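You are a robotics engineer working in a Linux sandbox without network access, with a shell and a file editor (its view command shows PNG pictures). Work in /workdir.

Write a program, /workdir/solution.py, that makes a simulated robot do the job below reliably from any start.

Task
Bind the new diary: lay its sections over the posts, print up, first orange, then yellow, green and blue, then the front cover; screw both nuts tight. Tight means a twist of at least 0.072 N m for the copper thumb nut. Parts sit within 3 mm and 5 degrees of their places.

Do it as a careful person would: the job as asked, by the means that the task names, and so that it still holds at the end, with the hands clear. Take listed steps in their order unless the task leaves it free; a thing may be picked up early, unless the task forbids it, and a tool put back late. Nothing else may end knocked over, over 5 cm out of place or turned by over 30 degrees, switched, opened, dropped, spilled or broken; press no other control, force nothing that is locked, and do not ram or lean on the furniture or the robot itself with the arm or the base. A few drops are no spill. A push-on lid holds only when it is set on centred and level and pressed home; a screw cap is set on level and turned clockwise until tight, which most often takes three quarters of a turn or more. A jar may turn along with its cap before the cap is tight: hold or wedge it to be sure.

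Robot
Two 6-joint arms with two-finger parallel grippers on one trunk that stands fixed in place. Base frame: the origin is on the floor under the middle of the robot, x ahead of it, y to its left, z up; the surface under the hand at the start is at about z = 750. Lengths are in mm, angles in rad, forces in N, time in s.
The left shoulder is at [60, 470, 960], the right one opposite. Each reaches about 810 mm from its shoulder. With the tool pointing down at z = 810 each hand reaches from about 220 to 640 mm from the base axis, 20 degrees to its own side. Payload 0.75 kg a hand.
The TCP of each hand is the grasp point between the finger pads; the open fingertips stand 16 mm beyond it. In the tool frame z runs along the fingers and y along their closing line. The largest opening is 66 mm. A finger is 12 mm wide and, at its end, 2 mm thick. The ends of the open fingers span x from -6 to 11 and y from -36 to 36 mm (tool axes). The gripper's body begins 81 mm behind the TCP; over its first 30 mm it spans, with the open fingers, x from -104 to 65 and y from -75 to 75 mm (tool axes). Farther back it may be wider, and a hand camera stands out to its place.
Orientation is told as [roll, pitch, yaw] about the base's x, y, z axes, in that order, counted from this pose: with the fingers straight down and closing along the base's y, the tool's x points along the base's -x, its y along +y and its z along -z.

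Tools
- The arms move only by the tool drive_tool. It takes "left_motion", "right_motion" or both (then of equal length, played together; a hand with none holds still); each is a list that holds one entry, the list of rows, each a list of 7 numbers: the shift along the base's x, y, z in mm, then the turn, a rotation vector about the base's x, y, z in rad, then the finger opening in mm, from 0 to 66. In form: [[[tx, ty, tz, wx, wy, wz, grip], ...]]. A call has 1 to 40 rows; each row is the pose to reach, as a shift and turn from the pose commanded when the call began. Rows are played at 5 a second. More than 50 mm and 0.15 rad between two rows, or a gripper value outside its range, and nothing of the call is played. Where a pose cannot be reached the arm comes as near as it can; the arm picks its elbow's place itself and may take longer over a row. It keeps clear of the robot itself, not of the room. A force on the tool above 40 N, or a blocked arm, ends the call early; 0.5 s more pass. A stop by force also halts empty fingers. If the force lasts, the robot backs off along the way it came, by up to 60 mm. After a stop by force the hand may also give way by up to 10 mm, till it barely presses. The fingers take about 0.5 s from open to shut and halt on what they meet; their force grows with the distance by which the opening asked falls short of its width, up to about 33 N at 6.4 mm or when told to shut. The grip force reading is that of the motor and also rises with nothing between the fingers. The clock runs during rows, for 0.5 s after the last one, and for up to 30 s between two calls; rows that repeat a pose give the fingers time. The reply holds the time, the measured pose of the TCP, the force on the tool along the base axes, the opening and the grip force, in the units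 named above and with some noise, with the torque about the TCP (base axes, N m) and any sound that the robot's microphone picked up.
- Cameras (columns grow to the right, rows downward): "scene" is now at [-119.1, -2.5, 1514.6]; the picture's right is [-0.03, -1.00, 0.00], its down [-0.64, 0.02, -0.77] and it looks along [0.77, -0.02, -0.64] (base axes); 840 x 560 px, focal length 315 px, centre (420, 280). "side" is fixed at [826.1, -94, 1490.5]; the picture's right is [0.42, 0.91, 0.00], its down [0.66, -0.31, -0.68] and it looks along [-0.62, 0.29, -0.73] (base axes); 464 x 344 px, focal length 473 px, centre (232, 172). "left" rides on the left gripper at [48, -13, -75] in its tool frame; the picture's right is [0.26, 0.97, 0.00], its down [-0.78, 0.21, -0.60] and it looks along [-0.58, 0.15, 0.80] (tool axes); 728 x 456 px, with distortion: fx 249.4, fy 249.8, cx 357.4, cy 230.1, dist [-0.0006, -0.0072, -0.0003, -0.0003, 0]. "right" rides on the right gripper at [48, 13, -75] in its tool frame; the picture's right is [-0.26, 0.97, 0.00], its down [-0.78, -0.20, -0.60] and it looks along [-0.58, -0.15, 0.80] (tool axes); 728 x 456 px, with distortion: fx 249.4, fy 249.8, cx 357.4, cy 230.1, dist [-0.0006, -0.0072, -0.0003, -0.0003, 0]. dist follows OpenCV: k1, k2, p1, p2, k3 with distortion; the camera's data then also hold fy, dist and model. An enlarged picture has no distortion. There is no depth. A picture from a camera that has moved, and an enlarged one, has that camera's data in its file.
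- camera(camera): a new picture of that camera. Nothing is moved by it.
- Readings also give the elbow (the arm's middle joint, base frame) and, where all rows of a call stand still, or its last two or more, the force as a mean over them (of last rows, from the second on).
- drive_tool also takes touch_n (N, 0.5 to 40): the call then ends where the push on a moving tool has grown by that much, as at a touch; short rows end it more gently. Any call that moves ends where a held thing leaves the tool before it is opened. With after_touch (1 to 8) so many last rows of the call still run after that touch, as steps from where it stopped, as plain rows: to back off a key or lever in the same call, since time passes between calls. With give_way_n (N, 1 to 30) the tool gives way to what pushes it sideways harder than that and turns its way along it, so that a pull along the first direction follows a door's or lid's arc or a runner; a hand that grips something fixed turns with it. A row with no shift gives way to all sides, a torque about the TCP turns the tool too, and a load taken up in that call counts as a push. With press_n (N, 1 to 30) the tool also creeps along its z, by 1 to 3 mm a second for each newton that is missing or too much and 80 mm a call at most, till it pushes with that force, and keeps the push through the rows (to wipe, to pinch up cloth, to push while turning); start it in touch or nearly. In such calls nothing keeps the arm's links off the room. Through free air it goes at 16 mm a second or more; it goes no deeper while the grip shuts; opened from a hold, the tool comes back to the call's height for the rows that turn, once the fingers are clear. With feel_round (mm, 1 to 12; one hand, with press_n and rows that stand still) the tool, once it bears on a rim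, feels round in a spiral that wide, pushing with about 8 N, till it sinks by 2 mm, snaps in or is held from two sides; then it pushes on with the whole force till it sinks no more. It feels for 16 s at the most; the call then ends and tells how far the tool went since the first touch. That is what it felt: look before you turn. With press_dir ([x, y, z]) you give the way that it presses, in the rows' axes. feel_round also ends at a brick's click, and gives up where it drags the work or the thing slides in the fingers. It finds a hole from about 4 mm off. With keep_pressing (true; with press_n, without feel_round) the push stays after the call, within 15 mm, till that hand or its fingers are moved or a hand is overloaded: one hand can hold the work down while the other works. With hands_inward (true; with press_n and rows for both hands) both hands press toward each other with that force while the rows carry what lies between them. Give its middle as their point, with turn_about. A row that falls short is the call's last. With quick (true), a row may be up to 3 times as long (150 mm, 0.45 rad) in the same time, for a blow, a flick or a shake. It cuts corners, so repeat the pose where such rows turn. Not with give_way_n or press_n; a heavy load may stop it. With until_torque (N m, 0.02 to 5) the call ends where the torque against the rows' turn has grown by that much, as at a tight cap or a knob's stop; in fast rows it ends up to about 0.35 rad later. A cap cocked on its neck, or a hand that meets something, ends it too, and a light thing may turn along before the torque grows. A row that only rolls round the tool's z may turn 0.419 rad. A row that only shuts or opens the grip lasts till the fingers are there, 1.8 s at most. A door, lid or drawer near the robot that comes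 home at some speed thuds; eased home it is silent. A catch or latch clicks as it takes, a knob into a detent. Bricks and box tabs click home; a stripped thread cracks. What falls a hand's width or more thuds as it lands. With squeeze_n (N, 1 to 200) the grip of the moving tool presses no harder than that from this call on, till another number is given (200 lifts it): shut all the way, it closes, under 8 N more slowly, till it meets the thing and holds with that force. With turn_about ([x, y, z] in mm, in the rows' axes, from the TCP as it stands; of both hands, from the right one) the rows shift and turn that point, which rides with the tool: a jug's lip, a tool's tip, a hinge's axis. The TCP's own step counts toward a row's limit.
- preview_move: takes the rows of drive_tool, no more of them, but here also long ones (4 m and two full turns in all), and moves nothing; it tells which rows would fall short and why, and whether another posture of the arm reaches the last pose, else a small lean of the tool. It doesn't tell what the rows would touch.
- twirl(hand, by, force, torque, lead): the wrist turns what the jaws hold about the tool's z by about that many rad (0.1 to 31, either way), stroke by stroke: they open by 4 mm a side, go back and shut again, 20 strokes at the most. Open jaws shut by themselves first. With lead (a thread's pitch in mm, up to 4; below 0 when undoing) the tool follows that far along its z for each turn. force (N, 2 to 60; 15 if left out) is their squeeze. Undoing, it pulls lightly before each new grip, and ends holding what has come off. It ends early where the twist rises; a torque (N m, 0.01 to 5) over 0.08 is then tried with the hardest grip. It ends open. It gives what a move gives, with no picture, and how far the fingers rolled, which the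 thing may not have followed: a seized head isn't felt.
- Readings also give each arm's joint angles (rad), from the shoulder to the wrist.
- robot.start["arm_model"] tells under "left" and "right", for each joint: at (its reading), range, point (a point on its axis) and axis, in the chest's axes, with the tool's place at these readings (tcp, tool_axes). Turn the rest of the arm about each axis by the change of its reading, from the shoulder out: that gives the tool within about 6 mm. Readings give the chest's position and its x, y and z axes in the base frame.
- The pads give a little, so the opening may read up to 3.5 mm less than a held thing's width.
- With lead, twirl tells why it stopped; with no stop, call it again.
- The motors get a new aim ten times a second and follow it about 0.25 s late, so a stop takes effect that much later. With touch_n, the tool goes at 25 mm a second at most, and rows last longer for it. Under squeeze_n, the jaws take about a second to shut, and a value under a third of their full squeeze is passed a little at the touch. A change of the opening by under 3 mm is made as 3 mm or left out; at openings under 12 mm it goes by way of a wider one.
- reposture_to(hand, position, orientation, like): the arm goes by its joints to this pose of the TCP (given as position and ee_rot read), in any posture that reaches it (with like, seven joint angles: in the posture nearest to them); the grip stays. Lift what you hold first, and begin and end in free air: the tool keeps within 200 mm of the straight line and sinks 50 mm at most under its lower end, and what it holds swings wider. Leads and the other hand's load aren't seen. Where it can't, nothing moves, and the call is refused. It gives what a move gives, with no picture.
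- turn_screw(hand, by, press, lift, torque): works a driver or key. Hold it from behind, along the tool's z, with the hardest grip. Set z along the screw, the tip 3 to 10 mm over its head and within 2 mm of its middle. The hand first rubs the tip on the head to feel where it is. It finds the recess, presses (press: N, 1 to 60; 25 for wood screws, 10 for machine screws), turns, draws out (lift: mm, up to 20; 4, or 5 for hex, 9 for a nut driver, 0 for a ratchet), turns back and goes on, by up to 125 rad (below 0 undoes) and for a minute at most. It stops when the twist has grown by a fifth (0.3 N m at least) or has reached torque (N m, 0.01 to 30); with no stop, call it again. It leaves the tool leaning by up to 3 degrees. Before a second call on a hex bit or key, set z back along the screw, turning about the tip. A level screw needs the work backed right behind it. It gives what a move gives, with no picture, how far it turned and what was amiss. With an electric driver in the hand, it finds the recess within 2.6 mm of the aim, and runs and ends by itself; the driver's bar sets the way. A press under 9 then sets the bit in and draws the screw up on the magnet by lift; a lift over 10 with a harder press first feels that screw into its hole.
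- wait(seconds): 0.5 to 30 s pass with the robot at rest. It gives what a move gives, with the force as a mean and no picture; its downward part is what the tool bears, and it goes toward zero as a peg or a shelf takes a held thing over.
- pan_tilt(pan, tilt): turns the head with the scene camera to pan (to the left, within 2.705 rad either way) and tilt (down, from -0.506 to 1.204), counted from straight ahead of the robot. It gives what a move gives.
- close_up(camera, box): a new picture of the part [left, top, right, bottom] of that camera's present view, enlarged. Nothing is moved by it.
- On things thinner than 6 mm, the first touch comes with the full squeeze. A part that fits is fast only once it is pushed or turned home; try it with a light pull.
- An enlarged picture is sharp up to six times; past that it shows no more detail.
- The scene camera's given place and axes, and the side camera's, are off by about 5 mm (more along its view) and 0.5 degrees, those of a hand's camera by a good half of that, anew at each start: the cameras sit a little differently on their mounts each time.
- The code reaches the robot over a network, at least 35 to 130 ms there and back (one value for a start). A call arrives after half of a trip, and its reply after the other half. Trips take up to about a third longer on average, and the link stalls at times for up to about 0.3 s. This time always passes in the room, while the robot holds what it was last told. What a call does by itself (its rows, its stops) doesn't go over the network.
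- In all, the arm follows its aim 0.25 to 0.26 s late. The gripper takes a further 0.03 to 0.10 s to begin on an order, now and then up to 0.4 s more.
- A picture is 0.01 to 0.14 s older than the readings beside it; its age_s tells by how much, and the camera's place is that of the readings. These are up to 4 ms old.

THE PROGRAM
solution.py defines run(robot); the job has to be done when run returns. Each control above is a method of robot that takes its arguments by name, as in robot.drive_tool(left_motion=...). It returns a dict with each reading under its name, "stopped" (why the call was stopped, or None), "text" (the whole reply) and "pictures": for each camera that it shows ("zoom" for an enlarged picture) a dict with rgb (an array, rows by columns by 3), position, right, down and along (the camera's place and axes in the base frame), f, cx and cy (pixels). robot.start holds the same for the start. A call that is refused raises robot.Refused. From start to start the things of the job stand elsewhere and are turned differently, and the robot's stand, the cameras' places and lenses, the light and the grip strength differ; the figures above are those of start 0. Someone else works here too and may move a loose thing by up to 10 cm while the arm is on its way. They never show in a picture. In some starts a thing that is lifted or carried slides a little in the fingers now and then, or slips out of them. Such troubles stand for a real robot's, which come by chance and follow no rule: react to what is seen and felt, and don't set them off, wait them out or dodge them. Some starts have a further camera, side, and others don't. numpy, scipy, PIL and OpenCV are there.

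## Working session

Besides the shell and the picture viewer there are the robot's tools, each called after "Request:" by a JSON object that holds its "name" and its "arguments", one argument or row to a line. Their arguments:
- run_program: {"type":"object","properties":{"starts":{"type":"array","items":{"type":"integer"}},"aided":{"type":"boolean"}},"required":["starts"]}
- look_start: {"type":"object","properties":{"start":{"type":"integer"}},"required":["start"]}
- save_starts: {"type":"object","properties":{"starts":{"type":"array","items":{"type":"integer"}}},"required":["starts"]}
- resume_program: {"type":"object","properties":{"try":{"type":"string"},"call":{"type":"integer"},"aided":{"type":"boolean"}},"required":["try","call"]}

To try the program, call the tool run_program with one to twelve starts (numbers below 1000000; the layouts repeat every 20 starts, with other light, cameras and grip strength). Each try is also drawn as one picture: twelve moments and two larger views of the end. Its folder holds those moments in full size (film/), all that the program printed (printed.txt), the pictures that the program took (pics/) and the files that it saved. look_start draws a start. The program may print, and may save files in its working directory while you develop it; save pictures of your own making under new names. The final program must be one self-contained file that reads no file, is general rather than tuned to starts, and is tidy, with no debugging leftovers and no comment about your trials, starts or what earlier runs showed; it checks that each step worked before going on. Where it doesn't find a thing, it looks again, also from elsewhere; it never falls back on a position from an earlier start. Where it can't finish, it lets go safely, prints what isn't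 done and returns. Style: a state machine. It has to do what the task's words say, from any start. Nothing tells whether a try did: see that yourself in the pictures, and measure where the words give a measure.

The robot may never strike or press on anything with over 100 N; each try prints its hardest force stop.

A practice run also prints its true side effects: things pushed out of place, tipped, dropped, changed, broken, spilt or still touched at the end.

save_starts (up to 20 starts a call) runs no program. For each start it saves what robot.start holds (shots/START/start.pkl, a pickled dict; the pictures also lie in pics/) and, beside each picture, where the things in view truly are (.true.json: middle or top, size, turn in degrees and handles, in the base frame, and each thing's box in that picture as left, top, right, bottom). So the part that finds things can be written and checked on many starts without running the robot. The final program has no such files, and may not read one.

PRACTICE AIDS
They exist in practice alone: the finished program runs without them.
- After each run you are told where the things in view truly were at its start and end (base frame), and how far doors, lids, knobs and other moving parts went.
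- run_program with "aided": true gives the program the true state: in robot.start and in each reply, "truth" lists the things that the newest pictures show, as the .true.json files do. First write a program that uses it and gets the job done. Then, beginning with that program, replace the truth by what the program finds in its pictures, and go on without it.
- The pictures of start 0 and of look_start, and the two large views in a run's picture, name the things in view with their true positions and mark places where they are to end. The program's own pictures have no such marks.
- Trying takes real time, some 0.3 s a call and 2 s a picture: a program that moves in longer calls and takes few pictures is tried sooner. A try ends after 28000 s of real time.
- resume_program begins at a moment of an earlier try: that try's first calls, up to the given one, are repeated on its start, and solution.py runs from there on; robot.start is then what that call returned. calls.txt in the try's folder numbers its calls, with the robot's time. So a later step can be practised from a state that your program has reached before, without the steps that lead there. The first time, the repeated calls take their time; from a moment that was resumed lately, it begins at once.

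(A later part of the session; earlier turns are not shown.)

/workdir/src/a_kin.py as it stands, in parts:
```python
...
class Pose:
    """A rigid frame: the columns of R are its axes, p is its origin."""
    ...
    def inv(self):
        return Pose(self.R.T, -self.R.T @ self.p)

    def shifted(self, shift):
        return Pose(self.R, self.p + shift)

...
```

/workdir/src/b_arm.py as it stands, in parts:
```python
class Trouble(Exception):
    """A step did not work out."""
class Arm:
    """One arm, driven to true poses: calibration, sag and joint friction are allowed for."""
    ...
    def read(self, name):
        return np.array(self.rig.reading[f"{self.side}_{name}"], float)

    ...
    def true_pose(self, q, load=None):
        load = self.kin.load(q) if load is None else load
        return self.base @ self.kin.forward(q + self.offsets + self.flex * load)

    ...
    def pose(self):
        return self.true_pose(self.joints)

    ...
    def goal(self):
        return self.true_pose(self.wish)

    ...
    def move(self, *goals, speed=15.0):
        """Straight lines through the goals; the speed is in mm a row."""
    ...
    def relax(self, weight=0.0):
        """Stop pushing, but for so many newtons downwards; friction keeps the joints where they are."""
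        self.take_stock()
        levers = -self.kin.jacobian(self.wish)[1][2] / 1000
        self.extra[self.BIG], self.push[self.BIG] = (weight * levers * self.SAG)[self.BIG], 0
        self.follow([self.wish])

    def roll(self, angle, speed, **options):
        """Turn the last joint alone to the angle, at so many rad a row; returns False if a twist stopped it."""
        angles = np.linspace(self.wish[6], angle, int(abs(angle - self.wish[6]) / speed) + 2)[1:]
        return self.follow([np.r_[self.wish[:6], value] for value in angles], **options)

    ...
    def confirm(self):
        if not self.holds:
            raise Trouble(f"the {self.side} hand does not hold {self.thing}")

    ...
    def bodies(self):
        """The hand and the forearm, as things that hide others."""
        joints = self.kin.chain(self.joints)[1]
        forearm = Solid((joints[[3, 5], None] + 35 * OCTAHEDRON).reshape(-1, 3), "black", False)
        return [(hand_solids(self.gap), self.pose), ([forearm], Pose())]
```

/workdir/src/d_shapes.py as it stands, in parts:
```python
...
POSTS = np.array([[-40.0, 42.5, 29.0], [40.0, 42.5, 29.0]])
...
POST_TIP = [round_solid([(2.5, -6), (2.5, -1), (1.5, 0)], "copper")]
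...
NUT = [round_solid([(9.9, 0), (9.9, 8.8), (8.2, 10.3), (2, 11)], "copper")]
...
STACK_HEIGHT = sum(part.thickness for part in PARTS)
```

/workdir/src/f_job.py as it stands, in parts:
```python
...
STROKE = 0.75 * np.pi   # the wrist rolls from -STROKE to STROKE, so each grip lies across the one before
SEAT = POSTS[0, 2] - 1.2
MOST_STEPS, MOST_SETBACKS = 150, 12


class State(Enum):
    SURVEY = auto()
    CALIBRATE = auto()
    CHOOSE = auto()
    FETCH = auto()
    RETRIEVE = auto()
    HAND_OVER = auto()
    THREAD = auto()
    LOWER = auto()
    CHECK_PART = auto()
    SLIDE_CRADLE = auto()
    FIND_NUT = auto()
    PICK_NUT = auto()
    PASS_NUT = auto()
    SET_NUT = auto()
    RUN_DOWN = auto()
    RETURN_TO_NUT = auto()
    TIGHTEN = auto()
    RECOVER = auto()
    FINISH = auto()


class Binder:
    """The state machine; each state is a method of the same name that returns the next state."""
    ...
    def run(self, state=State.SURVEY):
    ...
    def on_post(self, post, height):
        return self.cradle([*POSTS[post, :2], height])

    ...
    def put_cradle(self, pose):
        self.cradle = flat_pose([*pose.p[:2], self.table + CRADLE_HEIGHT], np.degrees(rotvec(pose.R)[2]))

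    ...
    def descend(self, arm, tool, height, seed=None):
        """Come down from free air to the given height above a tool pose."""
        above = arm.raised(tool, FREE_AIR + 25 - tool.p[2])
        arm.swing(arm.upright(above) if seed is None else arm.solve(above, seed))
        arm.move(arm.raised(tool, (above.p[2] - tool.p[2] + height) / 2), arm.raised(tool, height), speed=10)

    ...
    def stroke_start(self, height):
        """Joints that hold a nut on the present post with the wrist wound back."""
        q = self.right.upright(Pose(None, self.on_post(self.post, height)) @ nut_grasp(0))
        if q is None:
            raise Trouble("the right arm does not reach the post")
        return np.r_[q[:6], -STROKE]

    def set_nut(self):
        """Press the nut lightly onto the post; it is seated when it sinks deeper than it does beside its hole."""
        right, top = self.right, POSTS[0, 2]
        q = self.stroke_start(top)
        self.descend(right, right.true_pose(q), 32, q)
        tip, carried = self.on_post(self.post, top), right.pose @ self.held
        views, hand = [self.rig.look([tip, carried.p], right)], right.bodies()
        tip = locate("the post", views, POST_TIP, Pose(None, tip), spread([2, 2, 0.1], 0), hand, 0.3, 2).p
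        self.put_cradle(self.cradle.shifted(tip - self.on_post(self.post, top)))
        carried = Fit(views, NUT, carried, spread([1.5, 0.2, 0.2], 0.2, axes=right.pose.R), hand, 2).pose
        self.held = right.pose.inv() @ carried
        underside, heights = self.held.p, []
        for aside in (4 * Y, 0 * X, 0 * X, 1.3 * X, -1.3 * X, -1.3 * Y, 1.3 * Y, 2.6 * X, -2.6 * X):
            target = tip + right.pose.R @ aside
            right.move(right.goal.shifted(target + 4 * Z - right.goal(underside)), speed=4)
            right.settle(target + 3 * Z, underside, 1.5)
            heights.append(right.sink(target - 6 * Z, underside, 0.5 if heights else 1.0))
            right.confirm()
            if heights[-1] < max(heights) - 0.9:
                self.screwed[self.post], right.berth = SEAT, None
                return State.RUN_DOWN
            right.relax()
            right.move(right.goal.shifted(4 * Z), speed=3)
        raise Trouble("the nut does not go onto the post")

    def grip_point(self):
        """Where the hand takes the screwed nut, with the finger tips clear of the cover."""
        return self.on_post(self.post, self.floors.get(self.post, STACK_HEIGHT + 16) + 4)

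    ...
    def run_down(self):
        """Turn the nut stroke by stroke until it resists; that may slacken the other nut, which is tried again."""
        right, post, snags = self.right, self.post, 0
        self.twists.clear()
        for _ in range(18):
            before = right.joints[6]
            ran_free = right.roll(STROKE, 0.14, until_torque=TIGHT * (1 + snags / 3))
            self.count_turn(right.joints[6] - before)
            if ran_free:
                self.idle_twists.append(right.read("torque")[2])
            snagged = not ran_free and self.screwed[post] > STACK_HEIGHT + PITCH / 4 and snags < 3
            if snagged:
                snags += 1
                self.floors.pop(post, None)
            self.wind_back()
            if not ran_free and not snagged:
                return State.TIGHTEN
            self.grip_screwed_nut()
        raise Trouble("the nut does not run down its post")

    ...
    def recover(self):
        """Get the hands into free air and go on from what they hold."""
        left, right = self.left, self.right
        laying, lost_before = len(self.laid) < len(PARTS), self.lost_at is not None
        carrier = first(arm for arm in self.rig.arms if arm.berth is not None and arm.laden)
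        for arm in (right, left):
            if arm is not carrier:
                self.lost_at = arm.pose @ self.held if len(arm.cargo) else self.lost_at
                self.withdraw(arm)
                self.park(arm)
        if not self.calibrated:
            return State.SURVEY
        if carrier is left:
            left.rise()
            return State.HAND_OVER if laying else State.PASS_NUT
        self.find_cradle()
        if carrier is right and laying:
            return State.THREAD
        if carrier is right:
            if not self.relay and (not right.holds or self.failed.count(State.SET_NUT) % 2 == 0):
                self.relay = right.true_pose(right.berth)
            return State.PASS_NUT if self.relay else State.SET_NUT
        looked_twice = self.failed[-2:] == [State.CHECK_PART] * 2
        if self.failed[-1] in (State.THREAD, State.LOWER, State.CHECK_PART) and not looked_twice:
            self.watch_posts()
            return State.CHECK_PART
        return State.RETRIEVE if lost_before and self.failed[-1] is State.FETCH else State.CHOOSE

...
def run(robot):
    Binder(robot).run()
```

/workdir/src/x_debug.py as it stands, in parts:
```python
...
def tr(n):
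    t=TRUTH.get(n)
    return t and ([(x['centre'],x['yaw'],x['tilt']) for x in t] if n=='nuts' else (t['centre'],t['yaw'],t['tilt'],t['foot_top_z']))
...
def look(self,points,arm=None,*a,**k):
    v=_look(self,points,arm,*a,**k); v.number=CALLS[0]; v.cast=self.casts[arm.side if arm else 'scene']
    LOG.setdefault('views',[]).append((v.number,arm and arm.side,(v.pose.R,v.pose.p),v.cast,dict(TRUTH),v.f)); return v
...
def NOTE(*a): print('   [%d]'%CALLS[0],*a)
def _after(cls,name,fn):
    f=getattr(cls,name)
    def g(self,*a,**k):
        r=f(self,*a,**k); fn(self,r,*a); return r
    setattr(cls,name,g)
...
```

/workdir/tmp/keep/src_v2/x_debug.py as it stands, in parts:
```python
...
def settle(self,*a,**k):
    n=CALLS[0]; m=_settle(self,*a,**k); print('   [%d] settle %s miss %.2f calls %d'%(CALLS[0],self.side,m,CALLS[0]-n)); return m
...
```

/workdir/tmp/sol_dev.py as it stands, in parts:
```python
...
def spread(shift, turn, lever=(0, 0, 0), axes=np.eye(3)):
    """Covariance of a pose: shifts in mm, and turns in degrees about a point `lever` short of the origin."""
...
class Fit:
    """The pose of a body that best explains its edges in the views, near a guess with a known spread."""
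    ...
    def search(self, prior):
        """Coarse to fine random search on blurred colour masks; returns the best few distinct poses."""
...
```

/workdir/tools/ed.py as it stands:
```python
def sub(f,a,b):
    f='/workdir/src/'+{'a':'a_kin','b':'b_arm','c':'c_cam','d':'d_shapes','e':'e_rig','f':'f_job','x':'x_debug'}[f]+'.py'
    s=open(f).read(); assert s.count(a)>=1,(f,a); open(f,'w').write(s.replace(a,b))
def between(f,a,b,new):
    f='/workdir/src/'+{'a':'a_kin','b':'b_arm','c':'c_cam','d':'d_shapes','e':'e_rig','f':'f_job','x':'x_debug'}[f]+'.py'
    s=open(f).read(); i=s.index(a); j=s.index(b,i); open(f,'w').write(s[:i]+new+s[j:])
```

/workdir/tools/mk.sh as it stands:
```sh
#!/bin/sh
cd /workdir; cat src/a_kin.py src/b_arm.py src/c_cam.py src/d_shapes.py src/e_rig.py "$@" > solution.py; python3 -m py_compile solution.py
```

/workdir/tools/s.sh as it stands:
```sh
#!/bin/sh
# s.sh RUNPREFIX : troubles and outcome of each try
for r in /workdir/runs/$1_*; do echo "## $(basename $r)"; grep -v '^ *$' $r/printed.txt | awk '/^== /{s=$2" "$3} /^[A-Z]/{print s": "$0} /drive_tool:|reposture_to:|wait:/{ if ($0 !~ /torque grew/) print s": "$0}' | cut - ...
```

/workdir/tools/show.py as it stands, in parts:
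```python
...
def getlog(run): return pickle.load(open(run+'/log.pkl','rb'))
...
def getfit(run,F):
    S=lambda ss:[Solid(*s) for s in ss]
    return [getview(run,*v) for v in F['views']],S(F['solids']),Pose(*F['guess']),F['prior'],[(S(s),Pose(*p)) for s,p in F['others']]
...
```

View /workdir/tmp/m.png

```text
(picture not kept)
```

```bash
cd /workdir && python3 tools/snap.py 049_start402 535 && sed -n '533,540p' runs/049_start402/calls.txt | cut -c1-120; cat > tmp/n25.py <<'EOF'

def experiment(job):
    right=job.right
    def show(tag):
        job.rig.look(right.pose(job.held.p),right,60)
        c=right.pose@job.held
        NOTE(tag,'believed',c(5.5*Z).round(1),[(t['centre'],t['tilt'],t['foot_top_z']) for t in TRUTH['nuts']],tr('front'),right.gap)
    show('start')
    s=Arm.sink; n=[0]
    def sink(a,*x,**k):
        show('before'); r=s(a,*x,**k); show('after'); return r
    Arm.sink=sink
    job.set_nut()
EOF
tools/mk.sh src/f_job.py src/x_debug.py tmp/snap.py tmp/n25.py
```

```text
/workdir/runs/049_start402 535 set_nut
533 1080.3 s drive_tool
534 1082.7 s drive_tool
535 1084.9 s drive_tool
536 1093.6 s drive_tool
537 1098.6 s drive_tool
538 1100.0 s drive_tool
539 1100.1 s close_up
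540 1102.3 s drive_tool
```

Request:
{"name": "resume_program", "arguments": {
  "try": "049_start402",
  "call": 535,
  "aided": true
}}

```text
start 402: the program ran to its end; ended at 1134 s after 32 calls; force stops 0; side effects: bind nut0 is still touched; picture: runs/050_start402/film.png
truly, at the start (base frame, mm): orange diary section middle [391.0, 43.0, 810.0], turned -88.0 degrees; yellow diary section middle [388.0, 157.0, 810.0], turned -88.0 degrees; green diary section middle [392.0, 5.0, 810.0], turned -88.0 degrees; blue diary section middle [389.0, 119.0, 810.0], turned -88.0 degrees; front cover middle [390.0, 81.0, 812.0], turned 92.0 degrees; copper thumb nut middle [371.0, -92.0, 755.0], turned 29.0 degrees; copper thumb nut middle [328.0, -67.0, 755.0], turned -160.0 degrees; back cover middle [405.0, -197.0, 816.0], turned -90.0 degrees; binding cradle middle [405.0, -196.0, 776.0], turned -90.0 degrees; letter sorter middle [390.0, 81.0, 770.0], turned -88.0 degrees; red travel brush middle [377.0, 348.0, 811.0], turned -90.0 degrees; blue travel brush middle [433.0, 348.0, 811.0], turned -90.0 degrees; swatch card middle [582.0, -125.0, 750.0], turned -79.0 degrees; january card middle [574.0, -255.0, 750.0], turned -98.0 degrees; brush holder middle [405.0, 348.0, 753.0], turned -90.0 degrees; ink pad lid middle [584.0, 100.0, 765.0], turned to -0.0 degrees (shut 0.0, open 175.0)
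truly, at the end (base frame, mm): orange diary section middle [404.0, -194.0, 805.0], turned -89.0 degrees; yellow diary section middle [404.0, -194.0, 810.0], turned -89.0 degrees; green diary section middle [404.0, -194.0, 815.0], turned -89.0 degrees; blue diary section middle [405.0, -194.0, 820.0], turned -89.0 degrees; front cover middle [404.0, -195.0, 824.0], turned -89.0 degrees; copper thumb nut middle [364.0, -154.0, 836.0], turned -70.0 degrees; copper thumb nut middle [444.0, -153.0, 831.0], turned 35.0 degrees; back cover middle [404.0, -196.0, 816.0], turned -89.0 degrees; binding cradle middle [405.0, -195.0, 776.0], turned -89.0 degrees; swatch card middle [582.0, -125.0, 750.0], turned -79.0 degrees; letter sorter middle [390.0, 83.0, 770.0], turned -89.0 degrees; january card middle [574.0, -255.0, 750.0], turned -98.0 degrees; red travel brush middle [377.0, 348.0, 811.0], turned -90.0 degrees; rubber stamp middle [610.0, -10.0, 781.0], turned -59.0 degrees; blue travel brush middle [433.0, 348.0, 811.0], turned -90.0 degrees; mixing dish middle [385.0, 453.0, 748.0], turned -90.0 degrees
truly, parts that move: ink pad lid turns from 0 (shut) to 175 (open) degrees: -0 at the start, -0 to -0 on the way, -0 at the end; paint tin lid turns from 0 (shut) to 115 (open) degrees: -0 at the start, -0 to -0 on the way, -0 at the end
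```

```bash
cd /workdir; grep -v '^ *$' runs/050_start402/printed.txt | cut -c1-250
```

```text
   [536] start believed [371.3 -92.8 899.5] [([372.0, -91.0, 896.0], 1, [890.0, 901.0]), ([445.0, -154.0, 831.0], 0, [826.0, 837.0])] ([405.0, -196.0, 824.0], -90.0, 0, [823.0, 826.0]) 19.1
== [536] set_nut t=1085
   fit0 set_nut [540] q0.59 n9 d [ 0.7 -1.4 -0. ] [-0.  0.  0.]
   fit1 set_nut [540] q0.54 n34 d [ 1.5  0.  -0.1] [ 0.  0. -0.]
   [541] settle right [-0.87  0.52  0.82] calls 0 Fz 5.3
   [542] before believed [ 363.9 -158.5  841.5] [([363.0, -158.0, 838.0], 1, [832.0, 843.0]), ([445.0, -154.0, 831.0], 0, [826.0, 837.0])] ([405.0, -196.0, 824.0], -90.0, 0, [823.0, 826.0]) 18.7
   [547] sink right [ 0.66  0.64 10.12] calls 5 Fz -0.5
   [548] after believed [ 365.4 -158.4  841.8] [([365.0, -157.0, 838.0], 1, [832.0, 843.0]), ([445.0, -154.0, 831.0], 0, [826.0, 837.0])] ([406.0, -196.0, 824.0], -90.0, 0, [823.0, 826.0]) 18.7
   [552] settle right [1.12 0.09 0.42] calls 1 Fz 1.9
   [553] before believed [ 365.7 -155.   841.1] [([364.0, -154.0, 837.0], 2, [832.0, 843.0]), ([444.0, -154.0, 831.0], 0, [826.0, 837.0])] ([405.0, -196.0, 824.0], -89.0, 0, [823.0, 826.0]) 18.7
   [566] sink right [ 0.67 -0.06  7.96] calls 13 Fz 10.5
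   [567] after believed [ 365.2 -155.1  839.7] [([364.0, -154.0, 836.0], 0, [830.0, 841.0]), ([444.0, -153.0, 831.0], 0, [826.0, 837.0])] ([404.0, -195.0, 824.0], -89.0, 0, [823.0, 826.0]) 18.7
   memory 115 cpu 2 real 1207
```

```bash
cd /workdir && cat > tmp/t39.py <<'EOF'
import sys,re; sys.path.insert(0,'/workdir/tools')
from show import *
from multiprocessing import Pool
def one(r):
    out=[]
    try: log=getlog(r)
    except: return out
    txt=open(r+'/printed.txt').read()
    for i,F in enumerate(log['fits']):
        if F['who']=='set_nut' and len(F['solids'][0][0])==96:
            m=re.search(r'fit%d set_nut.*\n.*\n.*sink right \[(.*?)\]'%i,txt)
            if not m: continue
            v,s,g,p,o=getfit(r,F); R=o[0][1].R; row=[]
            for pr in ([1.5,.2,.2],[1.0,.2,2.0],[1.0,0.5,3.0]):
                f=Fit(v,s,g,spread(pr,0.2,axes=R),o,2); d=(f.pose.p-g.p)@R; row.append('q%.2f x%5.1f y%5.1f z%5.1f'%(f.quality,*d))
            out.append('%s rim%5.1f  '%(r[-12:],float(m[1].split()[2])-6)+' | '.join(row))
    return out
with Pool(4) as P:
    for o in P.map(one,sorted(glob.glob('/workdir/runs/04[579]_*'))): 
        for l in o: print(l)
EOF
python3 tmp/t39.py
```

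```text
045_start207 rim  1.4  q0.39 x  1.8 y  0.1 z  0.0 | q0.59 x  0.3 y  0.0 z  2.1 | q0.60 x  0.1 y -0.0 z  2.4
045_start209 rim  0.2  q0.37 x  0.6 y  0.0 z  0.0 | q0.56 x -0.2 y  0.1 z  1.4 | q0.56 x -0.4 y  0.2 z  1.6
045_start209 rim -0.7  q0.39 x -0.4 y  0.1 z  0.0 | q0.44 x -0.9 y  0.1 z  0.6 | q0.49 x -0.9 y  0.3 z  0.4
045_start220 rim  1.0  q0.39 x -0.8 y  0.0 z -0.0 | q0.31 x -0.4 y  0.0 z -0.7 | q0.50 x -1.6 y  0.7 z -0.4
045_start220 rim -0.2  q0.55 x -0.3 y  0.1 z  0.0 | q0.63 x -0.8 y  0.1 z  0.7 | q0.69 x -0.5 y  0.3 z  0.1
045_start225 rim -0.1  q0.58 x  0.6 y -0.0 z  0.0 | q0.58 x  0.2 y -0.0 z  0.7 | q0.58 x -0.0 y -0.1 z  1.0
045_start225 rim -0.8  q0.65 x  0.8 y  0.1 z  0.1 | q0.72 x  0.3 y  0.0 z  0.9 | q0.71 x  0.3 y  0.1 z  0.9
045_start226 rim  0.5  q0.38 x  0.5 y  0.1 z  0.0 | q0.59 x  0.2 y  0.0 z  1.4 | q0.59 x  0.2 y  0.1 z  1.5
045_start226 rim  0.9  q0.36 x  0.9 y  0.1 z  0.0 | q0.56 x  0.1 y  0.0 z  1.4 | q0.57 x  0.1 y  0.0 z  1.4
045_start231 rim -0.6  q0.39 x -0.7 y -0.0 z -0.0 | q0.57 x  0.0 y -0.1 z -1.6 | q0.58 x -0.2 y -0.3 z -1.4
045_start231 rim  0.6  q0.61 x -0.6 y -0.0 z -0.0 | q0.69 x -0.1 y -0.0 z -0.7 | q0.68 x  0.0 y  0.1 z -0.9
045_start234 rim  1.0  q0.31 x -1.4 y  0.0 z -0.0 | q0.53 x -1.2 y  0.2 z  3.0 | q0.65 x -1.1 y  0.5 z  2.8
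045_start234 rim -0.8  q0.58 x -0.6 y -0.0 z -0.0 | q0.59 x -0.5 y  0.0 z -0.2 | q0.58 x -0.4 y -0.0 z -0.2
047_start321 rim -0.8  q0.37 x -1.1 y  0.1 z  0.0 | q0.44 x -1.4 y  0.1 z  0.7 | q0.48 x -1.0 y  0.4 z  0.0
047_start321 rim -0.3  q0.38 x  0.0 y  0.0 z  0.0 | q0.45 x -0.8 y  0.1 z  1.2 | q0.62 x -0.9 y  0.4 z  1.0
047_start324 rim -0.0  q0.57 x  0.6 y  0.1 z  0.1 | q0.67 x  0.0 y  0.0 z  1.0 | q0.65 x  0.1 y  0.0 z  1.0
047_start324 rim -0.0  q0.58 x  0.2 y  0.1 z  0.0 | q0.62 x -0.2 y  0.0 z  0.7 | q0.66 x -0.2 y  0.1 z  0.7
049_start400 rim  0.1  q0.44 x -1.0 y  0.1 z  0.0 | q0.50 x -1.3 y  0.1 z  0.4 | q0.52 x -1.2 y  0.4 z  0.2
049_start400 rim  0.6  q0.59 x -0.4 y  0.1 z  0.0 | q0.66 x -0.7 y  0.0 z  0.6 | q0.64 x -0.6 y  0.2 z  0.3
049_start401 rim  0.3  q0.50 x  0.8 y -0.0 z  0.0 | q0.57 x  0.3 y -0.1 z  0.9 | q0.61 x -0.0 y -0.3 z  1.3
049_start401 rim -0.8  q0.54 x -0.7 y -0.1 z -0.0 | q0.51 x -0.2 y -0.0 z -0.1 | q0.57 x -0.2 y  0.0 z -0.3
049_start402 rim -0.2  q0.49 x -0.8 y -0.1 z -0.0 | q0.50 x -0.5 y -0.0 z -0.6 | q0.52 x -0.6 y -0.2 z -0.4
049_start402 rim  2.2  q0.46 x  1.5 y -0.1 z -0.0 | q0.45 x  0.2 y -0.0 z  1.6 | q0.52 x -0.3 y -0.3 z  2.5
049_start403 rim -0.5  q0.54 x  0.0 y  0.0 z  0.0 | q0.55 x -0.2 y -0.0 z  0.4 | q0.58 x -0.5 y  0.1 z  0.8
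049_start403 rim -0.5  q0.60 x  0.8 y  0.0 z  0.0 | q0.63 x  0.3 y -0.0 z  0.8 | q0.62 x  0.2 y -0.3 z  1.0
049_start404 rim  0.2  q0.47 x -1.0 y -0.0 z -0.0 | q0.47 x -0.6 y -0.0 z -0.7 | q0.47 x -0.3 y -0.1 z -1.0
049_start404 rim -0.3  q0.56 x -0.7 y -0.0 z -0.0 | q0.57 x -0.5 y -0.0 z -0.5 | q0.59 x -0.4 y -0.0 z -0.6
049_start405 rim -0.4  q0.51 x -0.5 y  0.0 z  0.0 | q0.53 x -0.7 y  0.1 z  0.6 | q0.54 x -0.6 y  0.3 z  0.4
049_start405 rim -1.1  q0.37 x -0.8 y  0.1 z  0.0 | q0.46 x -1.0 y  0.1 z  0.5 | q0.53 x -0.9 y  0.4 z  0.2
049_start406 rim  0.0  q0.45 x -0.4 y -0.1 z -0.0 | q0.52 x  0.3 y -0.1 z -1.1 | q0.53 x -0.0 y -0.3 z -0.7
049_start406 rim  1.9  q0.54 x  0.4 y  0.0 z  0.0 | q0.69 x  0.1 y -0.0 z  0.7 | q0.61 x -0.1 y -0.1 z  1.0
049_start407 rim  0.5  q0.57 x -0.6 y  0.0 z  0.0 | q0.58 x -0.6 y  0.0 z  0.1 | q0.60 x -0.6 y  0.1 z -0.1
049_start407 rim -1.1  q0.56 x -0.3 y  0.1 z  0.0 | q0.57 x -0.5 y  0.1 z  0.3 | q0.56 x -0.3 y  0.3 z -0.0
049_start408 rim  0.5  q0.57 x -0.8 y  0.0 z  0.0 | q0.53 x -0.8 y  0.0 z  0.1 | q0.58 x -0.7 y  0.1 z -0.0
049_start408 rim  0.4  q0.46 x -0.9 y  0.0 z -0.0 | q0.47 x -0.7 y  0.0 z -0.3 | q0.46 x -0.5 y -0.0 z -0.4
049_start409 rim  0.2  q0.47 x -1.1 y -0.0 z -0.0 | q0.52 x -0.9 y  0.0 z -0.7 | q0.54 x -0.6 y  0.2 z -1.1
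049_start409 rim -0.2  q0.49 x -1.2 y -0.0 z -0.0 | q0.48 x -0.4 y -0.0 z -1.0 | q0.50 x -0.3 y  0.1 z -1.2
```

```bash
cd /workdir && PYTHONPATH=tools python3 - <<'EOF'
from ed import *
between('f','''    def set_nut(self):''','''    def grip_point(self):''','''    def sight_post(self):
        """Measure the present post's tip and the nut that is held above it; returns whether the tip is in view."""
        right = self.right
        tip, nut = Pose(None, self.cradle(POSTS[self.post])), right.pose @ self.held
        views, hand = [self.rig.look([tip.p, nut.p], right)], right.bodies()
        fits = (Fit(views, POST_TIP, tip, spread([doubt, doubt, 0.1], 0), hand, 2) for doubt in (2, 5))
        fit = max(fits, key=lambda fit: fit.quality - 0.02 * np.linalg.norm(fit.pose.p - tip.p))
        if fit.quality < 0.3 + 0.02 * np.linalg.norm(fit.pose.p - tip.p):
            return False
        self.put_cradle(self.cradle.shifted(fit.pose.p - tip.p))
        self.held = right.pose.inv() @ Fit(views, NUT, nut, spread([1, 0.5, 3], 0.2, axes=right.pose.R), hand, 2).pose
        return True

    def set_nut(self):
        right, q = self.right, self.stroke_start(POSTS[0, 2])
        self.descend(right, right.true_pose(q), POST_VIEW, q)
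        if not self.sight_post():
            raise Trouble("the post is not where it was expected")
        with suppress(Trouble):
            if self.feel_for_post():
                return State.RUN_DOWN
        return State.TRY_NUT

    def feel_for_post(self):
        """Press the nut lightly onto the post; it is seated when it sinks deeper than it does beside its hole."""
        right, underside, heights = self.right, self.held.p, []
        tip = self.cradle(POSTS[self.post] + 3 * Z)
        for aside in (6.5 * Y, 0 * X, 0 * X, 1.3 * X, -1.3 * X, -1.3 * Y, 1.3 * Y, 2.6 * X, -2.6 * X):
            target = tip + right.pose.R @ aside
            right.move(right.goal.shifted(target + 4 * Z - right.goal(underside)), speed=4)
            right.settle(target + 3 * Z, underside, 1.5)
            heights.append(right.sink(target - 8 * Z, underside, 0.5 if heights else 1.0))
            right.confirm()
            tip[2] = max(heights)
            if heights[-1] < tip[2] - 0.9:
                return True
            right.relax()
            right.move(right.goal.shifted(4 * Z), speed=3)
        return False

    def try_nut(self):
        """Lift a nut that was not felt to go on; if the post does not come into view, it has caught after all."""
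        right = self.right
        right.confirm()
        right.relax()
        low = right.goal
        right.move(Pose(low.R, [*low.p[:2], self.cradle(POSTS[0])[2] + self.held.p[2] + POST_VIEW]), speed=3)
        if self.sight_post():
            raise Trouble("the nut does not go onto the post")
        right.move(low, speed=3)
        right.sink(self.on_post(self.post, STACK_HEIGHT), self.held.p)
        return State.RUN_DOWN

''')
sub('f','''        self.twists.clear()
''','''        self.screwed.setdefault(post, SEAT)
        self.twists, right.berth = {}, None
''')
sub('f','''    SET_NUT = auto()
''','''    SET_NUT = auto()
    TRY_NUT = auto()
''')
sub('f','''SEAT = POSTS[0, 2] - 1.2
''','''SEAT = POSTS[0, 2] - 1.2
POST_VIEW = 36.0        # from this height over a post the hand sees its tip past a held nut
''')
sub('f','''            if not self.relay and (not right.holds or self.failed.count(State.SET_NUT) % 2 == 0):''','''            attempts = self.failed.count(State.SET_NUT) + self.failed.count(State.TRY_NUT)
            if not self.relay and (not right.holds or attempts % 2 == 0):''')
EOF
cat > tmp/n25.py <<'EOF'

def experiment(job):
    right=job.right
    def show(tag):
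        job.rig.look(right.pose(job.held.p),right,60)
        c=right.pose@job.held
        NOTE(tag,'believed',c(5.5*Z).round(1),[(t['centre'],t['tilt'],t['foot_top_z']) for t in TRUTH['nuts']],tr('front'),right.gap)
    f=Binder.feel_for_post; n=[0]
    def feel(j):
        n[0]+=1
        if n[0]==1:
            t=j.cradle(POSTS[j.post])+right.pose.R@(-2.6*X)+6*Z
            right.move(right.goal.shifted(t-right.goal(j.held.p)),speed=4); return False
        r=f(j); NOTE('felt',r); show('felt'); right.relax(); right.move(right.goal.shifted(4*Z),speed=3); return False
    Binder.feel_for_post=feel
    _after(Binder,'sight_post',lambda j,r:show('post %s'%r))
    _after(Binder,'try_nut',lambda j,r:show('tried'))
    job.run(State.SET_NUT); show('end')
EOF
tools/mk.sh src/f_job.py src/x_debug.py tmp/snap.py tmp/n25.py
```

```text
(no output)
```

Request:
{"name": "resume_program", "arguments": {
  "try": "049_start402",
  "call": 535,
  "aided": true
}}

```text
start 402: the program ran to its end; ended at 2184 s after 589 calls; force stops 0; side effects: none; picture: runs/051_start402/film.png
truly, at the start (base frame, mm): orange diary section middle [391.0, 43.0, 810.0], turned -88.0 degrees; yellow diary section middle [388.0, 157.0, 810.0], turned -88.0 degrees; green diary section middle [392.0, 5.0, 810.0], turned -88.0 degrees; blue diary section middle [389.0, 119.0, 810.0], turned -88.0 degrees; front cover middle [390.0, 81.0, 812.0], turned 92.0 degrees; copper thumb nut middle [371.0, -92.0, 755.0], turned 29.0 degrees; copper thumb nut middle [328.0, -67.0, 755.0], turned -160.0 degrees; back cover middle [405.0, -197.0, 816.0], turned -90.0 degrees; binding cradle middle [405.0, -196.0, 776.0], turned -90.0 degrees; letter sorter middle [390.0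, 81.0, 770.0], turned -88.0 degrees; red travel brush middle [377.0, 348.0, 811.0], turned -90.0 degrees; blue travel brush middle [433.0, 348.0, 811.0], turned -90.0 degrees; swatch card middle [582.0, -125.0, 750.0], turned -79.0 degrees; january card middle [574.0, -255.0, 750.0], turned -98.0 degrees; brush holder middle [405.0, 348.0, 753.0], turned -90.0 degrees; ink pad lid middle [584.0, 100.0, 765.0], turned to -0.0 degrees (shut 0.0, open 175.0)
truly, at the end (base frame, mm): orange diary section middle [407.0, -190.0, 805.0], turned -90.0 degrees; yellow diary section middle [407.0, -190.0, 810.0], turned -90.0 degrees; green diary section middle [407.0, -190.0, 815.0], turned -90.0 degrees; blue diary section middle [408.0, -190.0, 820.0], turned -90.0 degrees; front cover middle [407.0, -192.0, 824.0], turned -91.0 degrees; copper thumb nut middle [459.0, -102.0, 755.0], turned 15.0 degrees; copper thumb nut middle [447.0, -150.0, 831.0], turned 35.0 degrees; red travel brush middle [377.0, 348.0, 811.0], turned -90.0 degrees; blue travel brush middle [433.0, 348.0, 811.0], turned -90.0 degrees; mixing dish middle [385.0, 453.0, 748.0], turned -90.0 degrees; brush holder middle [405.0, 348.0, 753.0], turned -90.0 degrees; back cover middle [407.0, -193.0, 816.0], turned -91.0 degrees; steel water pot middle [520.0, 413.0, 757.0], turned -90.0 degrees; binding cradle middle [407.0, -192.0, 776.0], turned -91.0 degrees; water pot lid middle [520.0, 338.0, 745.0], turned -90.0 degrees; pencil middle [555.0, -470.0, 754.0], turned -87.0 degrees
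truly, parts that move: ink pad lid turns from 0 (shut) to 175 (open) degrees: -0 at the start, -0 to -0 on the way, -0 at the end
```

```bash
cd /workdir; grep -v '^ *$' runs/051_start402/printed.txt | cut -c1-230 | head -48; tools/s.sh 051
```

```text
== [535] set_nut t=1085
   fit0 sight_post [539] q0.71 n12 d [ 0.7 -1.5 -0. ] [-0.  0.  0.]
   fit1 sight_post [539] q0.73 n12 d [ 0.8 -1.6 -0. ] [0. 0. 0.]
   fit2 sight_post [539] q0.59 n35 d [-0.2 -0.2 -2.7] [ 0. -0.  0.]
   [540] post True believed [ 363.8 -154.1  869.9] [([365.0, -153.0, 869.0], 1, [863.0, 874.0]), ([445.0, -154.0, 831.0], 0, [826.0, 837.0])] ([405.0, -196.0, 824.0], -90.0, 0, [823.0, 826.0]) 18.7
== [541] try_nut t=1103
   fit3 sight_post [544] q0.76 n12 d [ 0.1  0.1 -0. ] [0. 0. 0.]
   fit4 sight_post [544] q0.77 n13 d [ 0.1  0.1 -0. ] [0. 0. 0.]
   fit5 sight_post [544] q0.59 n36 d [-0.3 -0.1 -0.8] [ 0.  0. -0.]
   [545] post True believed [ 360.9 -157.9  872.1] [([362.0, -157.0, 872.0], 0, [866.0, 877.0]), ([445.0, -154.0, 831.0], 0, [826.0, 837.0])] ([405.0, -196.0, 824.0], -90.0, 0, [823.0, 826.0]) 18.7
TRY_NUT: the nut does not go onto the post
== [545] recover t=1107
   fit6 find_cradle [550] q0.74 n100 d [0.7 1.1 0. ] [-0.   0.   0.1]
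   fit7 find_cradle [550] q0.72 n82 d [20.  -1.4  0.1] [-0.   0.  -0.2]
   fit8 find_cradle [550] q0.65 n82 d [25.  -1.4  0.1] [-0.  -0.   4.7]
   [550] cradle [ 405.3 -196.6  803.2] -0.1 ([405.0, -197.0, 816.0], -90.0, 0, [800.0, 832.0])
== [550] set_nut t=1120
   fit9 sight_post [554] q0.75 n12 d [-0.9 -1.   0. ] [0. 0. 0.]
   fit10 sight_post [554] q0.69 n11 d [-0.9 -0.9 -0. ] [0. 0. 0.]
   fit11 sight_post [554] q0.59 n35 d [0.2 0.1 0.3] [-0.  0.  0.]
   [555] post True believed [ 364.3 -154.3  870. ] [([365.0, -153.0, 869.0], 1, [864.0, 875.0]), ([445.0, -154.0, 831.0], 0, [826.0, 837.0])] ([405.0, -196.0, 824.0], -90.0, 0, [823.0, 826.0]) 18.7
   [556] settle right [-0.38 -0.56  1.27] calls 0 Fz 2.5
   [566] sink right [0.52 0.15 5.5 ] calls 10 Fz 11.8
   [570] settle right [-0.26  0.18  0.67] calls 1 Fz 1.8
   [580] sink right [0.51 0.42 6.31] calls 10 Fz 10.1
   [580] felt True
   [581] felt believed [ 365.1 -154.4  836.5] [([366.0, -153.0, 836.0], 0, [830.0, 841.0]), ([446.0, -153.0, 831.0], 0, [826.0, 837.0])] ([406.0, -195.0, 824.0], -90.0, 0, [823.0, 826.0]) 18.7
== [583] try_nut t=1171
   fit12 sight_post [586] q0.68 n11 d [ 0.7  1.  -0. ] [0. 0. 0.]
   fit13 sight_post [586] q0.67 n11 d [ 0.7  1.  -0. ] [0. 0. 0.]
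   fit14 sight_post [586] q0.60 n36 d [-0.4  0.1 -0.4] [ 0. -0.  0.]
   [587] post True believed [ 364.4 -154.8  872.2] [([366.0, -153.0, 872.0], 0, [867.0, 878.0]), ([446.0, -153.0, 831.0], 0, [826.0, 837.0])] ([406.0, -195.0, 824.0], -90.0, 0, [823.0, 826.0]) 18.7
TRY_NUT: the nut does not go onto the post
== [587] recover t=1176
   fit15 find_cradle [592] q0.89 n120 d [0.  0.3 0. ] [-0.  0. -0.]
   fit16 find_cradle [592] q0.76 n86 d [20.  -1.1  0.1] [-0.   0.  -0.1]
   fit17 find_cradle [592] q0.72 n83 d [20.  -1.1  0.1] [-0.   0.   4.9]
   [592] cradle [ 405.1 -196.3  803.2] -0.1 ([406.0, -196.0, 816.0], -90.0, 0, [800.0, 832.0])
== [592] pass_nut t=1189
   [605] sink right [0.43 0.93 8.25] calls 11 Fz 9.6
   fit18 tumbled_nut [610] q0.65 n46 d [-0.2 -0.2  0. ] [ 0. -0. -0.]
   fit20 tumbled_nut [610] q0.44 n28 d [0.5 0.5 0. ] [ 0.  -0.  -4.1]
   fit22 tumbled_nut [610] q0.44 n28 d [-0.   3.8  0. ] [ 0.   0.  -8.2]
   fit26 tumbled_nut [610] q0.42 n27 d [ 0.2 -0.   0. ] [-0.   0.   0.6]
   [610] inspect (array([372., -92., 750.]), array([-0., -0.,  1.])) [([373.0, -91.0, 755.0], 18.0, 0), ([446.0, -153.0, 831.0], 35.0, 0)]
== [610] pick_nut t=1229
   [610] plan right [371.9 -91.6 766.2] [ 0.  0. -1.] None nuts [[372.0, -92.0, 750.0]]
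   fit31 sight_nut [613] q0.00 n0 d [0. 0. 0.] [0. 0. 0.]
## 051_start402
[541] try_nut: TRY_NUT: the nut does not go onto the post
[583] try_nut: TRY_NUT: the nut does not go onto the post
[610] pick_nut: PICK_NUT: the nut is not where it was expected
[668] try_nut: TRY_NUT: the nut does not go onto the post
[710] try_nut: TRY_NUT: the nut does not go onto the post
[789] try_nut: TRY_NUT: the nut does not go onto the post
[838] try_nut: TRY_NUT: the nut does not go onto the post
[910] try_nut: TRY_NUT: the nut does not go onto the post
[949] try_nut: TRY_NUT: the nut does not go onto the post
[1037] try_nut: TRY_NUT: the nut does not go onto the post
[1078] try_nut: TRY_NUT: the nut does not go onto the post
[1087] pass_nut: PASS_NUT: the right hand does not come down on the desk
[1103] pass_nut: PASS_NUT: the right hand does not come down on the desk
[1115] finish: Not done: the near nut is not on its post.
```

```bash
cd /workdir && grep -v '^ *$' runs/051_start402/printed.txt | grep -E "sink right|sight_post.*n3|pass_nut t|felt [TF]|PASS|grasp" | tail -32 | cut -c1-150
python3 - <<'EOF'
s=open('/workdir/tmp/n25.py').read()
s=s.replace("n[0]==1","n[0]==0").replace("show('felt');","show('felt'); right.roll(right.wish[6]+0.25,0.1);").replace("n[0]+=1","n[0]+=1\n        if n[0]>1: return f(j)")
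open('/workdir/tmp/n25.py','w').write(s)
EOF
tools/mk.sh src/f_job.py src/x_debug.py tmp/snap.py tmp/n25.py
```

```text
== [847] pass_nut t=1663
   [857] sink right [ 0.02  0.53 11.31] calls 8 Fz 8.8
   [873] sink right [ 0.37 -0.57  9.07] calls 7 Fz 10.2
   [874] grasp right 18.7 33.2
   fit118 sight_post [880] q0.60 n36 d [-0.2 -0.2 -1.6] [ 0. -0. -0.]
   [891] sink right [0.65 0.17 5.89] calls 8 Fz 11.4
   [907] sink right [-0.28 -0.03  6.27] calls 13 Fz 10.5
   [907] felt True
   fit121 sight_post [913] q0.62 n38 d [0.2 0.4 0.9] [-0.  0.  0.]
   fit127 sight_post [923] q0.56 n32 d [-0.1 -0.2 -1.4] [ 0. -0. -0.]
   [933] sink right [1.03 1.04 6.84] calls 8 Fz 9.8
   [946] sink right [0.66 0.27 5.61] calls 9 Fz 13.9
   [946] felt True
   fit130 sight_post [952] q0.61 n36 d [-0.4  0.  -0.8] [-0. -0. -0.]
== [958] pass_nut t=1869
   [969] sink right [1.02 1.06 9.06] calls 9 Fz 6.4
   [988] sink right [0.05 0.7  9.07] calls 10 Fz 6.8
   [989] grasp right 18.7 33.0
   [1007] sink right [0.81 0.91 5.48] calls 10 Fz 7.9
   [1034] sink right [0.46 0.29 5.1 ] calls 20 Fz 9.5
   [1034] felt True
   fit159 sight_post [1050] q0.58 n33 d [-0.2  0.  -0.2] [ 0.  0. -0.]
   [1061] sink right [1.21 1.16 6.45] calls 9 Fz 8.4
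   [1075] sink right [0.32 0.36 5.75] calls 10 Fz 8.4
   [1075] felt True
   fit162 sight_post [1081] q0.61 n36 d [-0.2 -0.  -0.1] [ 0. -0.  0.]
== [1087] pass_nut t=2099
   [1098] sink right [ 0.6   1.07 14.19] calls 9 Fz 6.5
PASS_NUT: the right hand does not come down on the desk
== [1103] pass_nut t=2135
   [1115] sink right [ 0.22 -0.16 14.33] calls 10 Fz 7.4
PASS_NUT: the right hand does not come down on the desk
```

Request:
{"name": "resume_program", "arguments": {
  "try": "049_start402",
  "call": 535,
  "aided": true
}}

```text
start 402: the program ran to its end; ended at 1493 s after 219 calls; force stops 0; side effects: none; picture: runs/052_start402/film.png
truly, at the start (base frame, mm): orange diary section middle [391.0, 43.0, 810.0], turned -88.0 degrees; yellow diary section middle [388.0, 157.0, 810.0], turned -88.0 degrees; green diary section middle [392.0, 5.0, 810.0], turned -88.0 degrees; blue diary section middle [389.0, 119.0, 810.0], turned -88.0 degrees; front cover middle [390.0, 81.0, 812.0], turned 92.0 degrees; copper thumb nut middle [371.0, -92.0, 755.0], turned 29.0 degrees; copper thumb nut middle [328.0, -67.0, 755.0], turned -160.0 degrees; back cover middle [405.0, -197.0, 816.0], turned -90.0 degrees; binding cradle middle [405.0, -196.0, 776.0], turned -90.0 degrees; letter sorter middle [390.0, 81.0, 770.0], turned -88.0 degrees; red travel brush middle [377.0, 348.0, 811.0], turned -90.0 degrees; blue travel brush middle [433.0, 348.0, 811.0], turned -90.0 degrees; swatch card middle [582.0, -125.0, 750.0], turned -79.0 degrees; january card middle [574.0, -255.0, 750.0], turned -98.0 degrees; brush holder middle [405.0, 348.0, 753.0], turned -90.0 degrees; ink pad lid middle [584.0, 100.0, 765.0], turned to -0.0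 degrees (shut 0.0, open 175.0)
truly, at the end (base frame, mm): orange diary section middle [384.0, -196.0, 807.0], turned -90.0 degrees; yellow diary section middle [385.0, -196.0, 812.0], turned -90.0 degrees; green diary section middle [385.0, -195.0, 817.0], turned -90.0 degrees; front cover middle [385.0, -197.0, 826.0], turned -90.0 degrees; copper thumb nut middle [345.0, -155.0, 834.0], turned -73.0 degrees; copper thumb nut middle [425.0, -156.0, 832.0], turned 23.0 degrees; red travel brush middle [377.0, 348.0, 811.0], turned -90.0 degrees; blue travel brush middle [433.0, 348.0, 811.0], turned -90.0 degrees; mixing dish middle [385.0, 453.0, 748.0], turned -90.0 degrees; brush holder middle [405.0, 348.0, 753.0], turned -90.0 degrees; back cover middle [385.0, -198.0, 818.0], turned -90.0 degrees; steel water pot middle [520.0, 413.0, 757.0], turned -90.0 degrees; binding cradle middle [404.0, -196.0, 776.0], turned -89.0 degrees; water pot lid middle [520.0, 338.0, 745.0], turned -90.0 degrees; pencil middle [555.0, -470.0, 754.0], turned -87.0 degrees; steel water pot middle [595.0, 413.0, 757.0], turned -90.0 degrees
truly, parts that move: ink pad lid turns from 0 (shut) to 175 (open) degrees: -0 at the start, -0 to -0 on the way, -0 at the end
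```

```bash
cd /workdir; grep -v '^ *$' runs/052_start402/printed.txt | cut -c1-230 | head -30; tools/s.sh 052
```

```text
== [535] set_nut t=1085
   fit0 sight_post [539] q0.70 n11 d [ 0.7 -1.6 -0. ] [-0.  0.  0.]
   fit1 sight_post [539] q0.72 n12 d [ 0.7 -1.7 -0. ] [0. 0. 0.]
   fit2 sight_post [539] q0.64 n42 d [-0.2 -0.2 -2.9] [ 0. -0. -0.]
   [540] post True believed [ 363.5 -154.1  869.8] [([364.0, -153.0, 869.0], 1, [863.0, 874.0]), ([445.0, -154.0, 831.0], 0, [826.0, 837.0])] ([405.0, -196.0, 824.0], -90.0, 0, [823.0, 826.0]) 19.1
   [541] settle right [-0.55  0.1   0.95] calls 0 Fz 3.3
   [550] sink right [0.7  0.33 5.79] calls 9 Fz 10.1
   [553] settle right [-0.04 -0.96  1.04] calls 0 Fz -0.2
   [567] sink right [ 0.17 -0.1   6.06] calls 14 Fz 6.1
   [567] felt True
   [568] felt believed [ 364.8 -155.2  836.5] [([365.0, -154.0, 836.0], 0, [831.0, 841.0]), ([445.0, -153.0, 831.0], 0, [826.0, 837.0])] ([406.0, -195.0, 824.0], -89.0, 0, [823.0, 826.0]) 18.7
== [571] try_nut t=1142
   fit3 sight_post [574] q0.00 n0 d [0. 0. 0.] [0. 0. 0.]
   fit4 sight_post [574] q0.41 n6 d [-11.5   2.7   0. ] [0. 0. 0.]
   [575] post False believed [ 363.  -157.4  869.4] [([363.0, -156.0, 868.0], 14, [860.0, 877.0]), ([440.0, -152.0, 845.0], 14, [837.0, 854.0])] ([401.0, -195.0, 845.0], -88.0, 14, [822.0, 868.0]) 18.7
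   [587] sink right [0.73 0.03 7.44] calls 11 Fz 11.4
   [588] tried believed [ 365.5 -155.1  839.1] [([365.0, -154.0, 838.0], 1, [833.0, 844.0]), ([445.0, -153.0, 834.0], 1, [828.0, 839.0])] ([406.0, -195.0, 826.0], -89.0, 1, [823.0, 829.0]) 18.7
== [588] run_down t=1166
   [589] stroke True q6 2.35 0.13 gap 18.7 [ 366.1 -153.2  851.7]
   [599] sink right [ 0.73 -0.43  8.67] calls 9 Fz 12.6
   [601] settle right [ 0.38  0.66 -1.08] calls 1 Fz -1.4
   fit5 sight_nut [604] q0.46 n20 d [-1.6  3.4  0. ] [-0.  0.  0.]
   [604] nut at [ 363.  -151.8  830.4] [([366.0, -152.0, 838.0], 19.0, 1), ([446.0, -151.0, 834.0], 35.0, 1)]
   [610] settle right [0.15 0.44 0.33] calls 6 Fz 2.3
   [611] grasp right 18.7 33.2
   [613] stroke True q6 2.35 0.13 gap 18.7 [ 365.3 -154.7  848.9]
   [614] settle right [ 2.04 -1.74 -0.58] calls 0 Fz 1.9
   fit6 sight_nut [617] q0.55 n26 d [-0.4  0.3  0. ] [-0.  0.  0.]
   [617] nut at [ 362.6 -151.5  829.8] [([365.0, -151.0, 838.0], 108.0, 0), ([445.0, -152.0, 834.0], 35.0, 0)]
   [622] settle right [-0.51  0.33 -0.76] calls 5 Fz -1.6
## 052_start402
[752] finish: The diary is bound; the nuts bear 0.15 and 0.13 N m.
```

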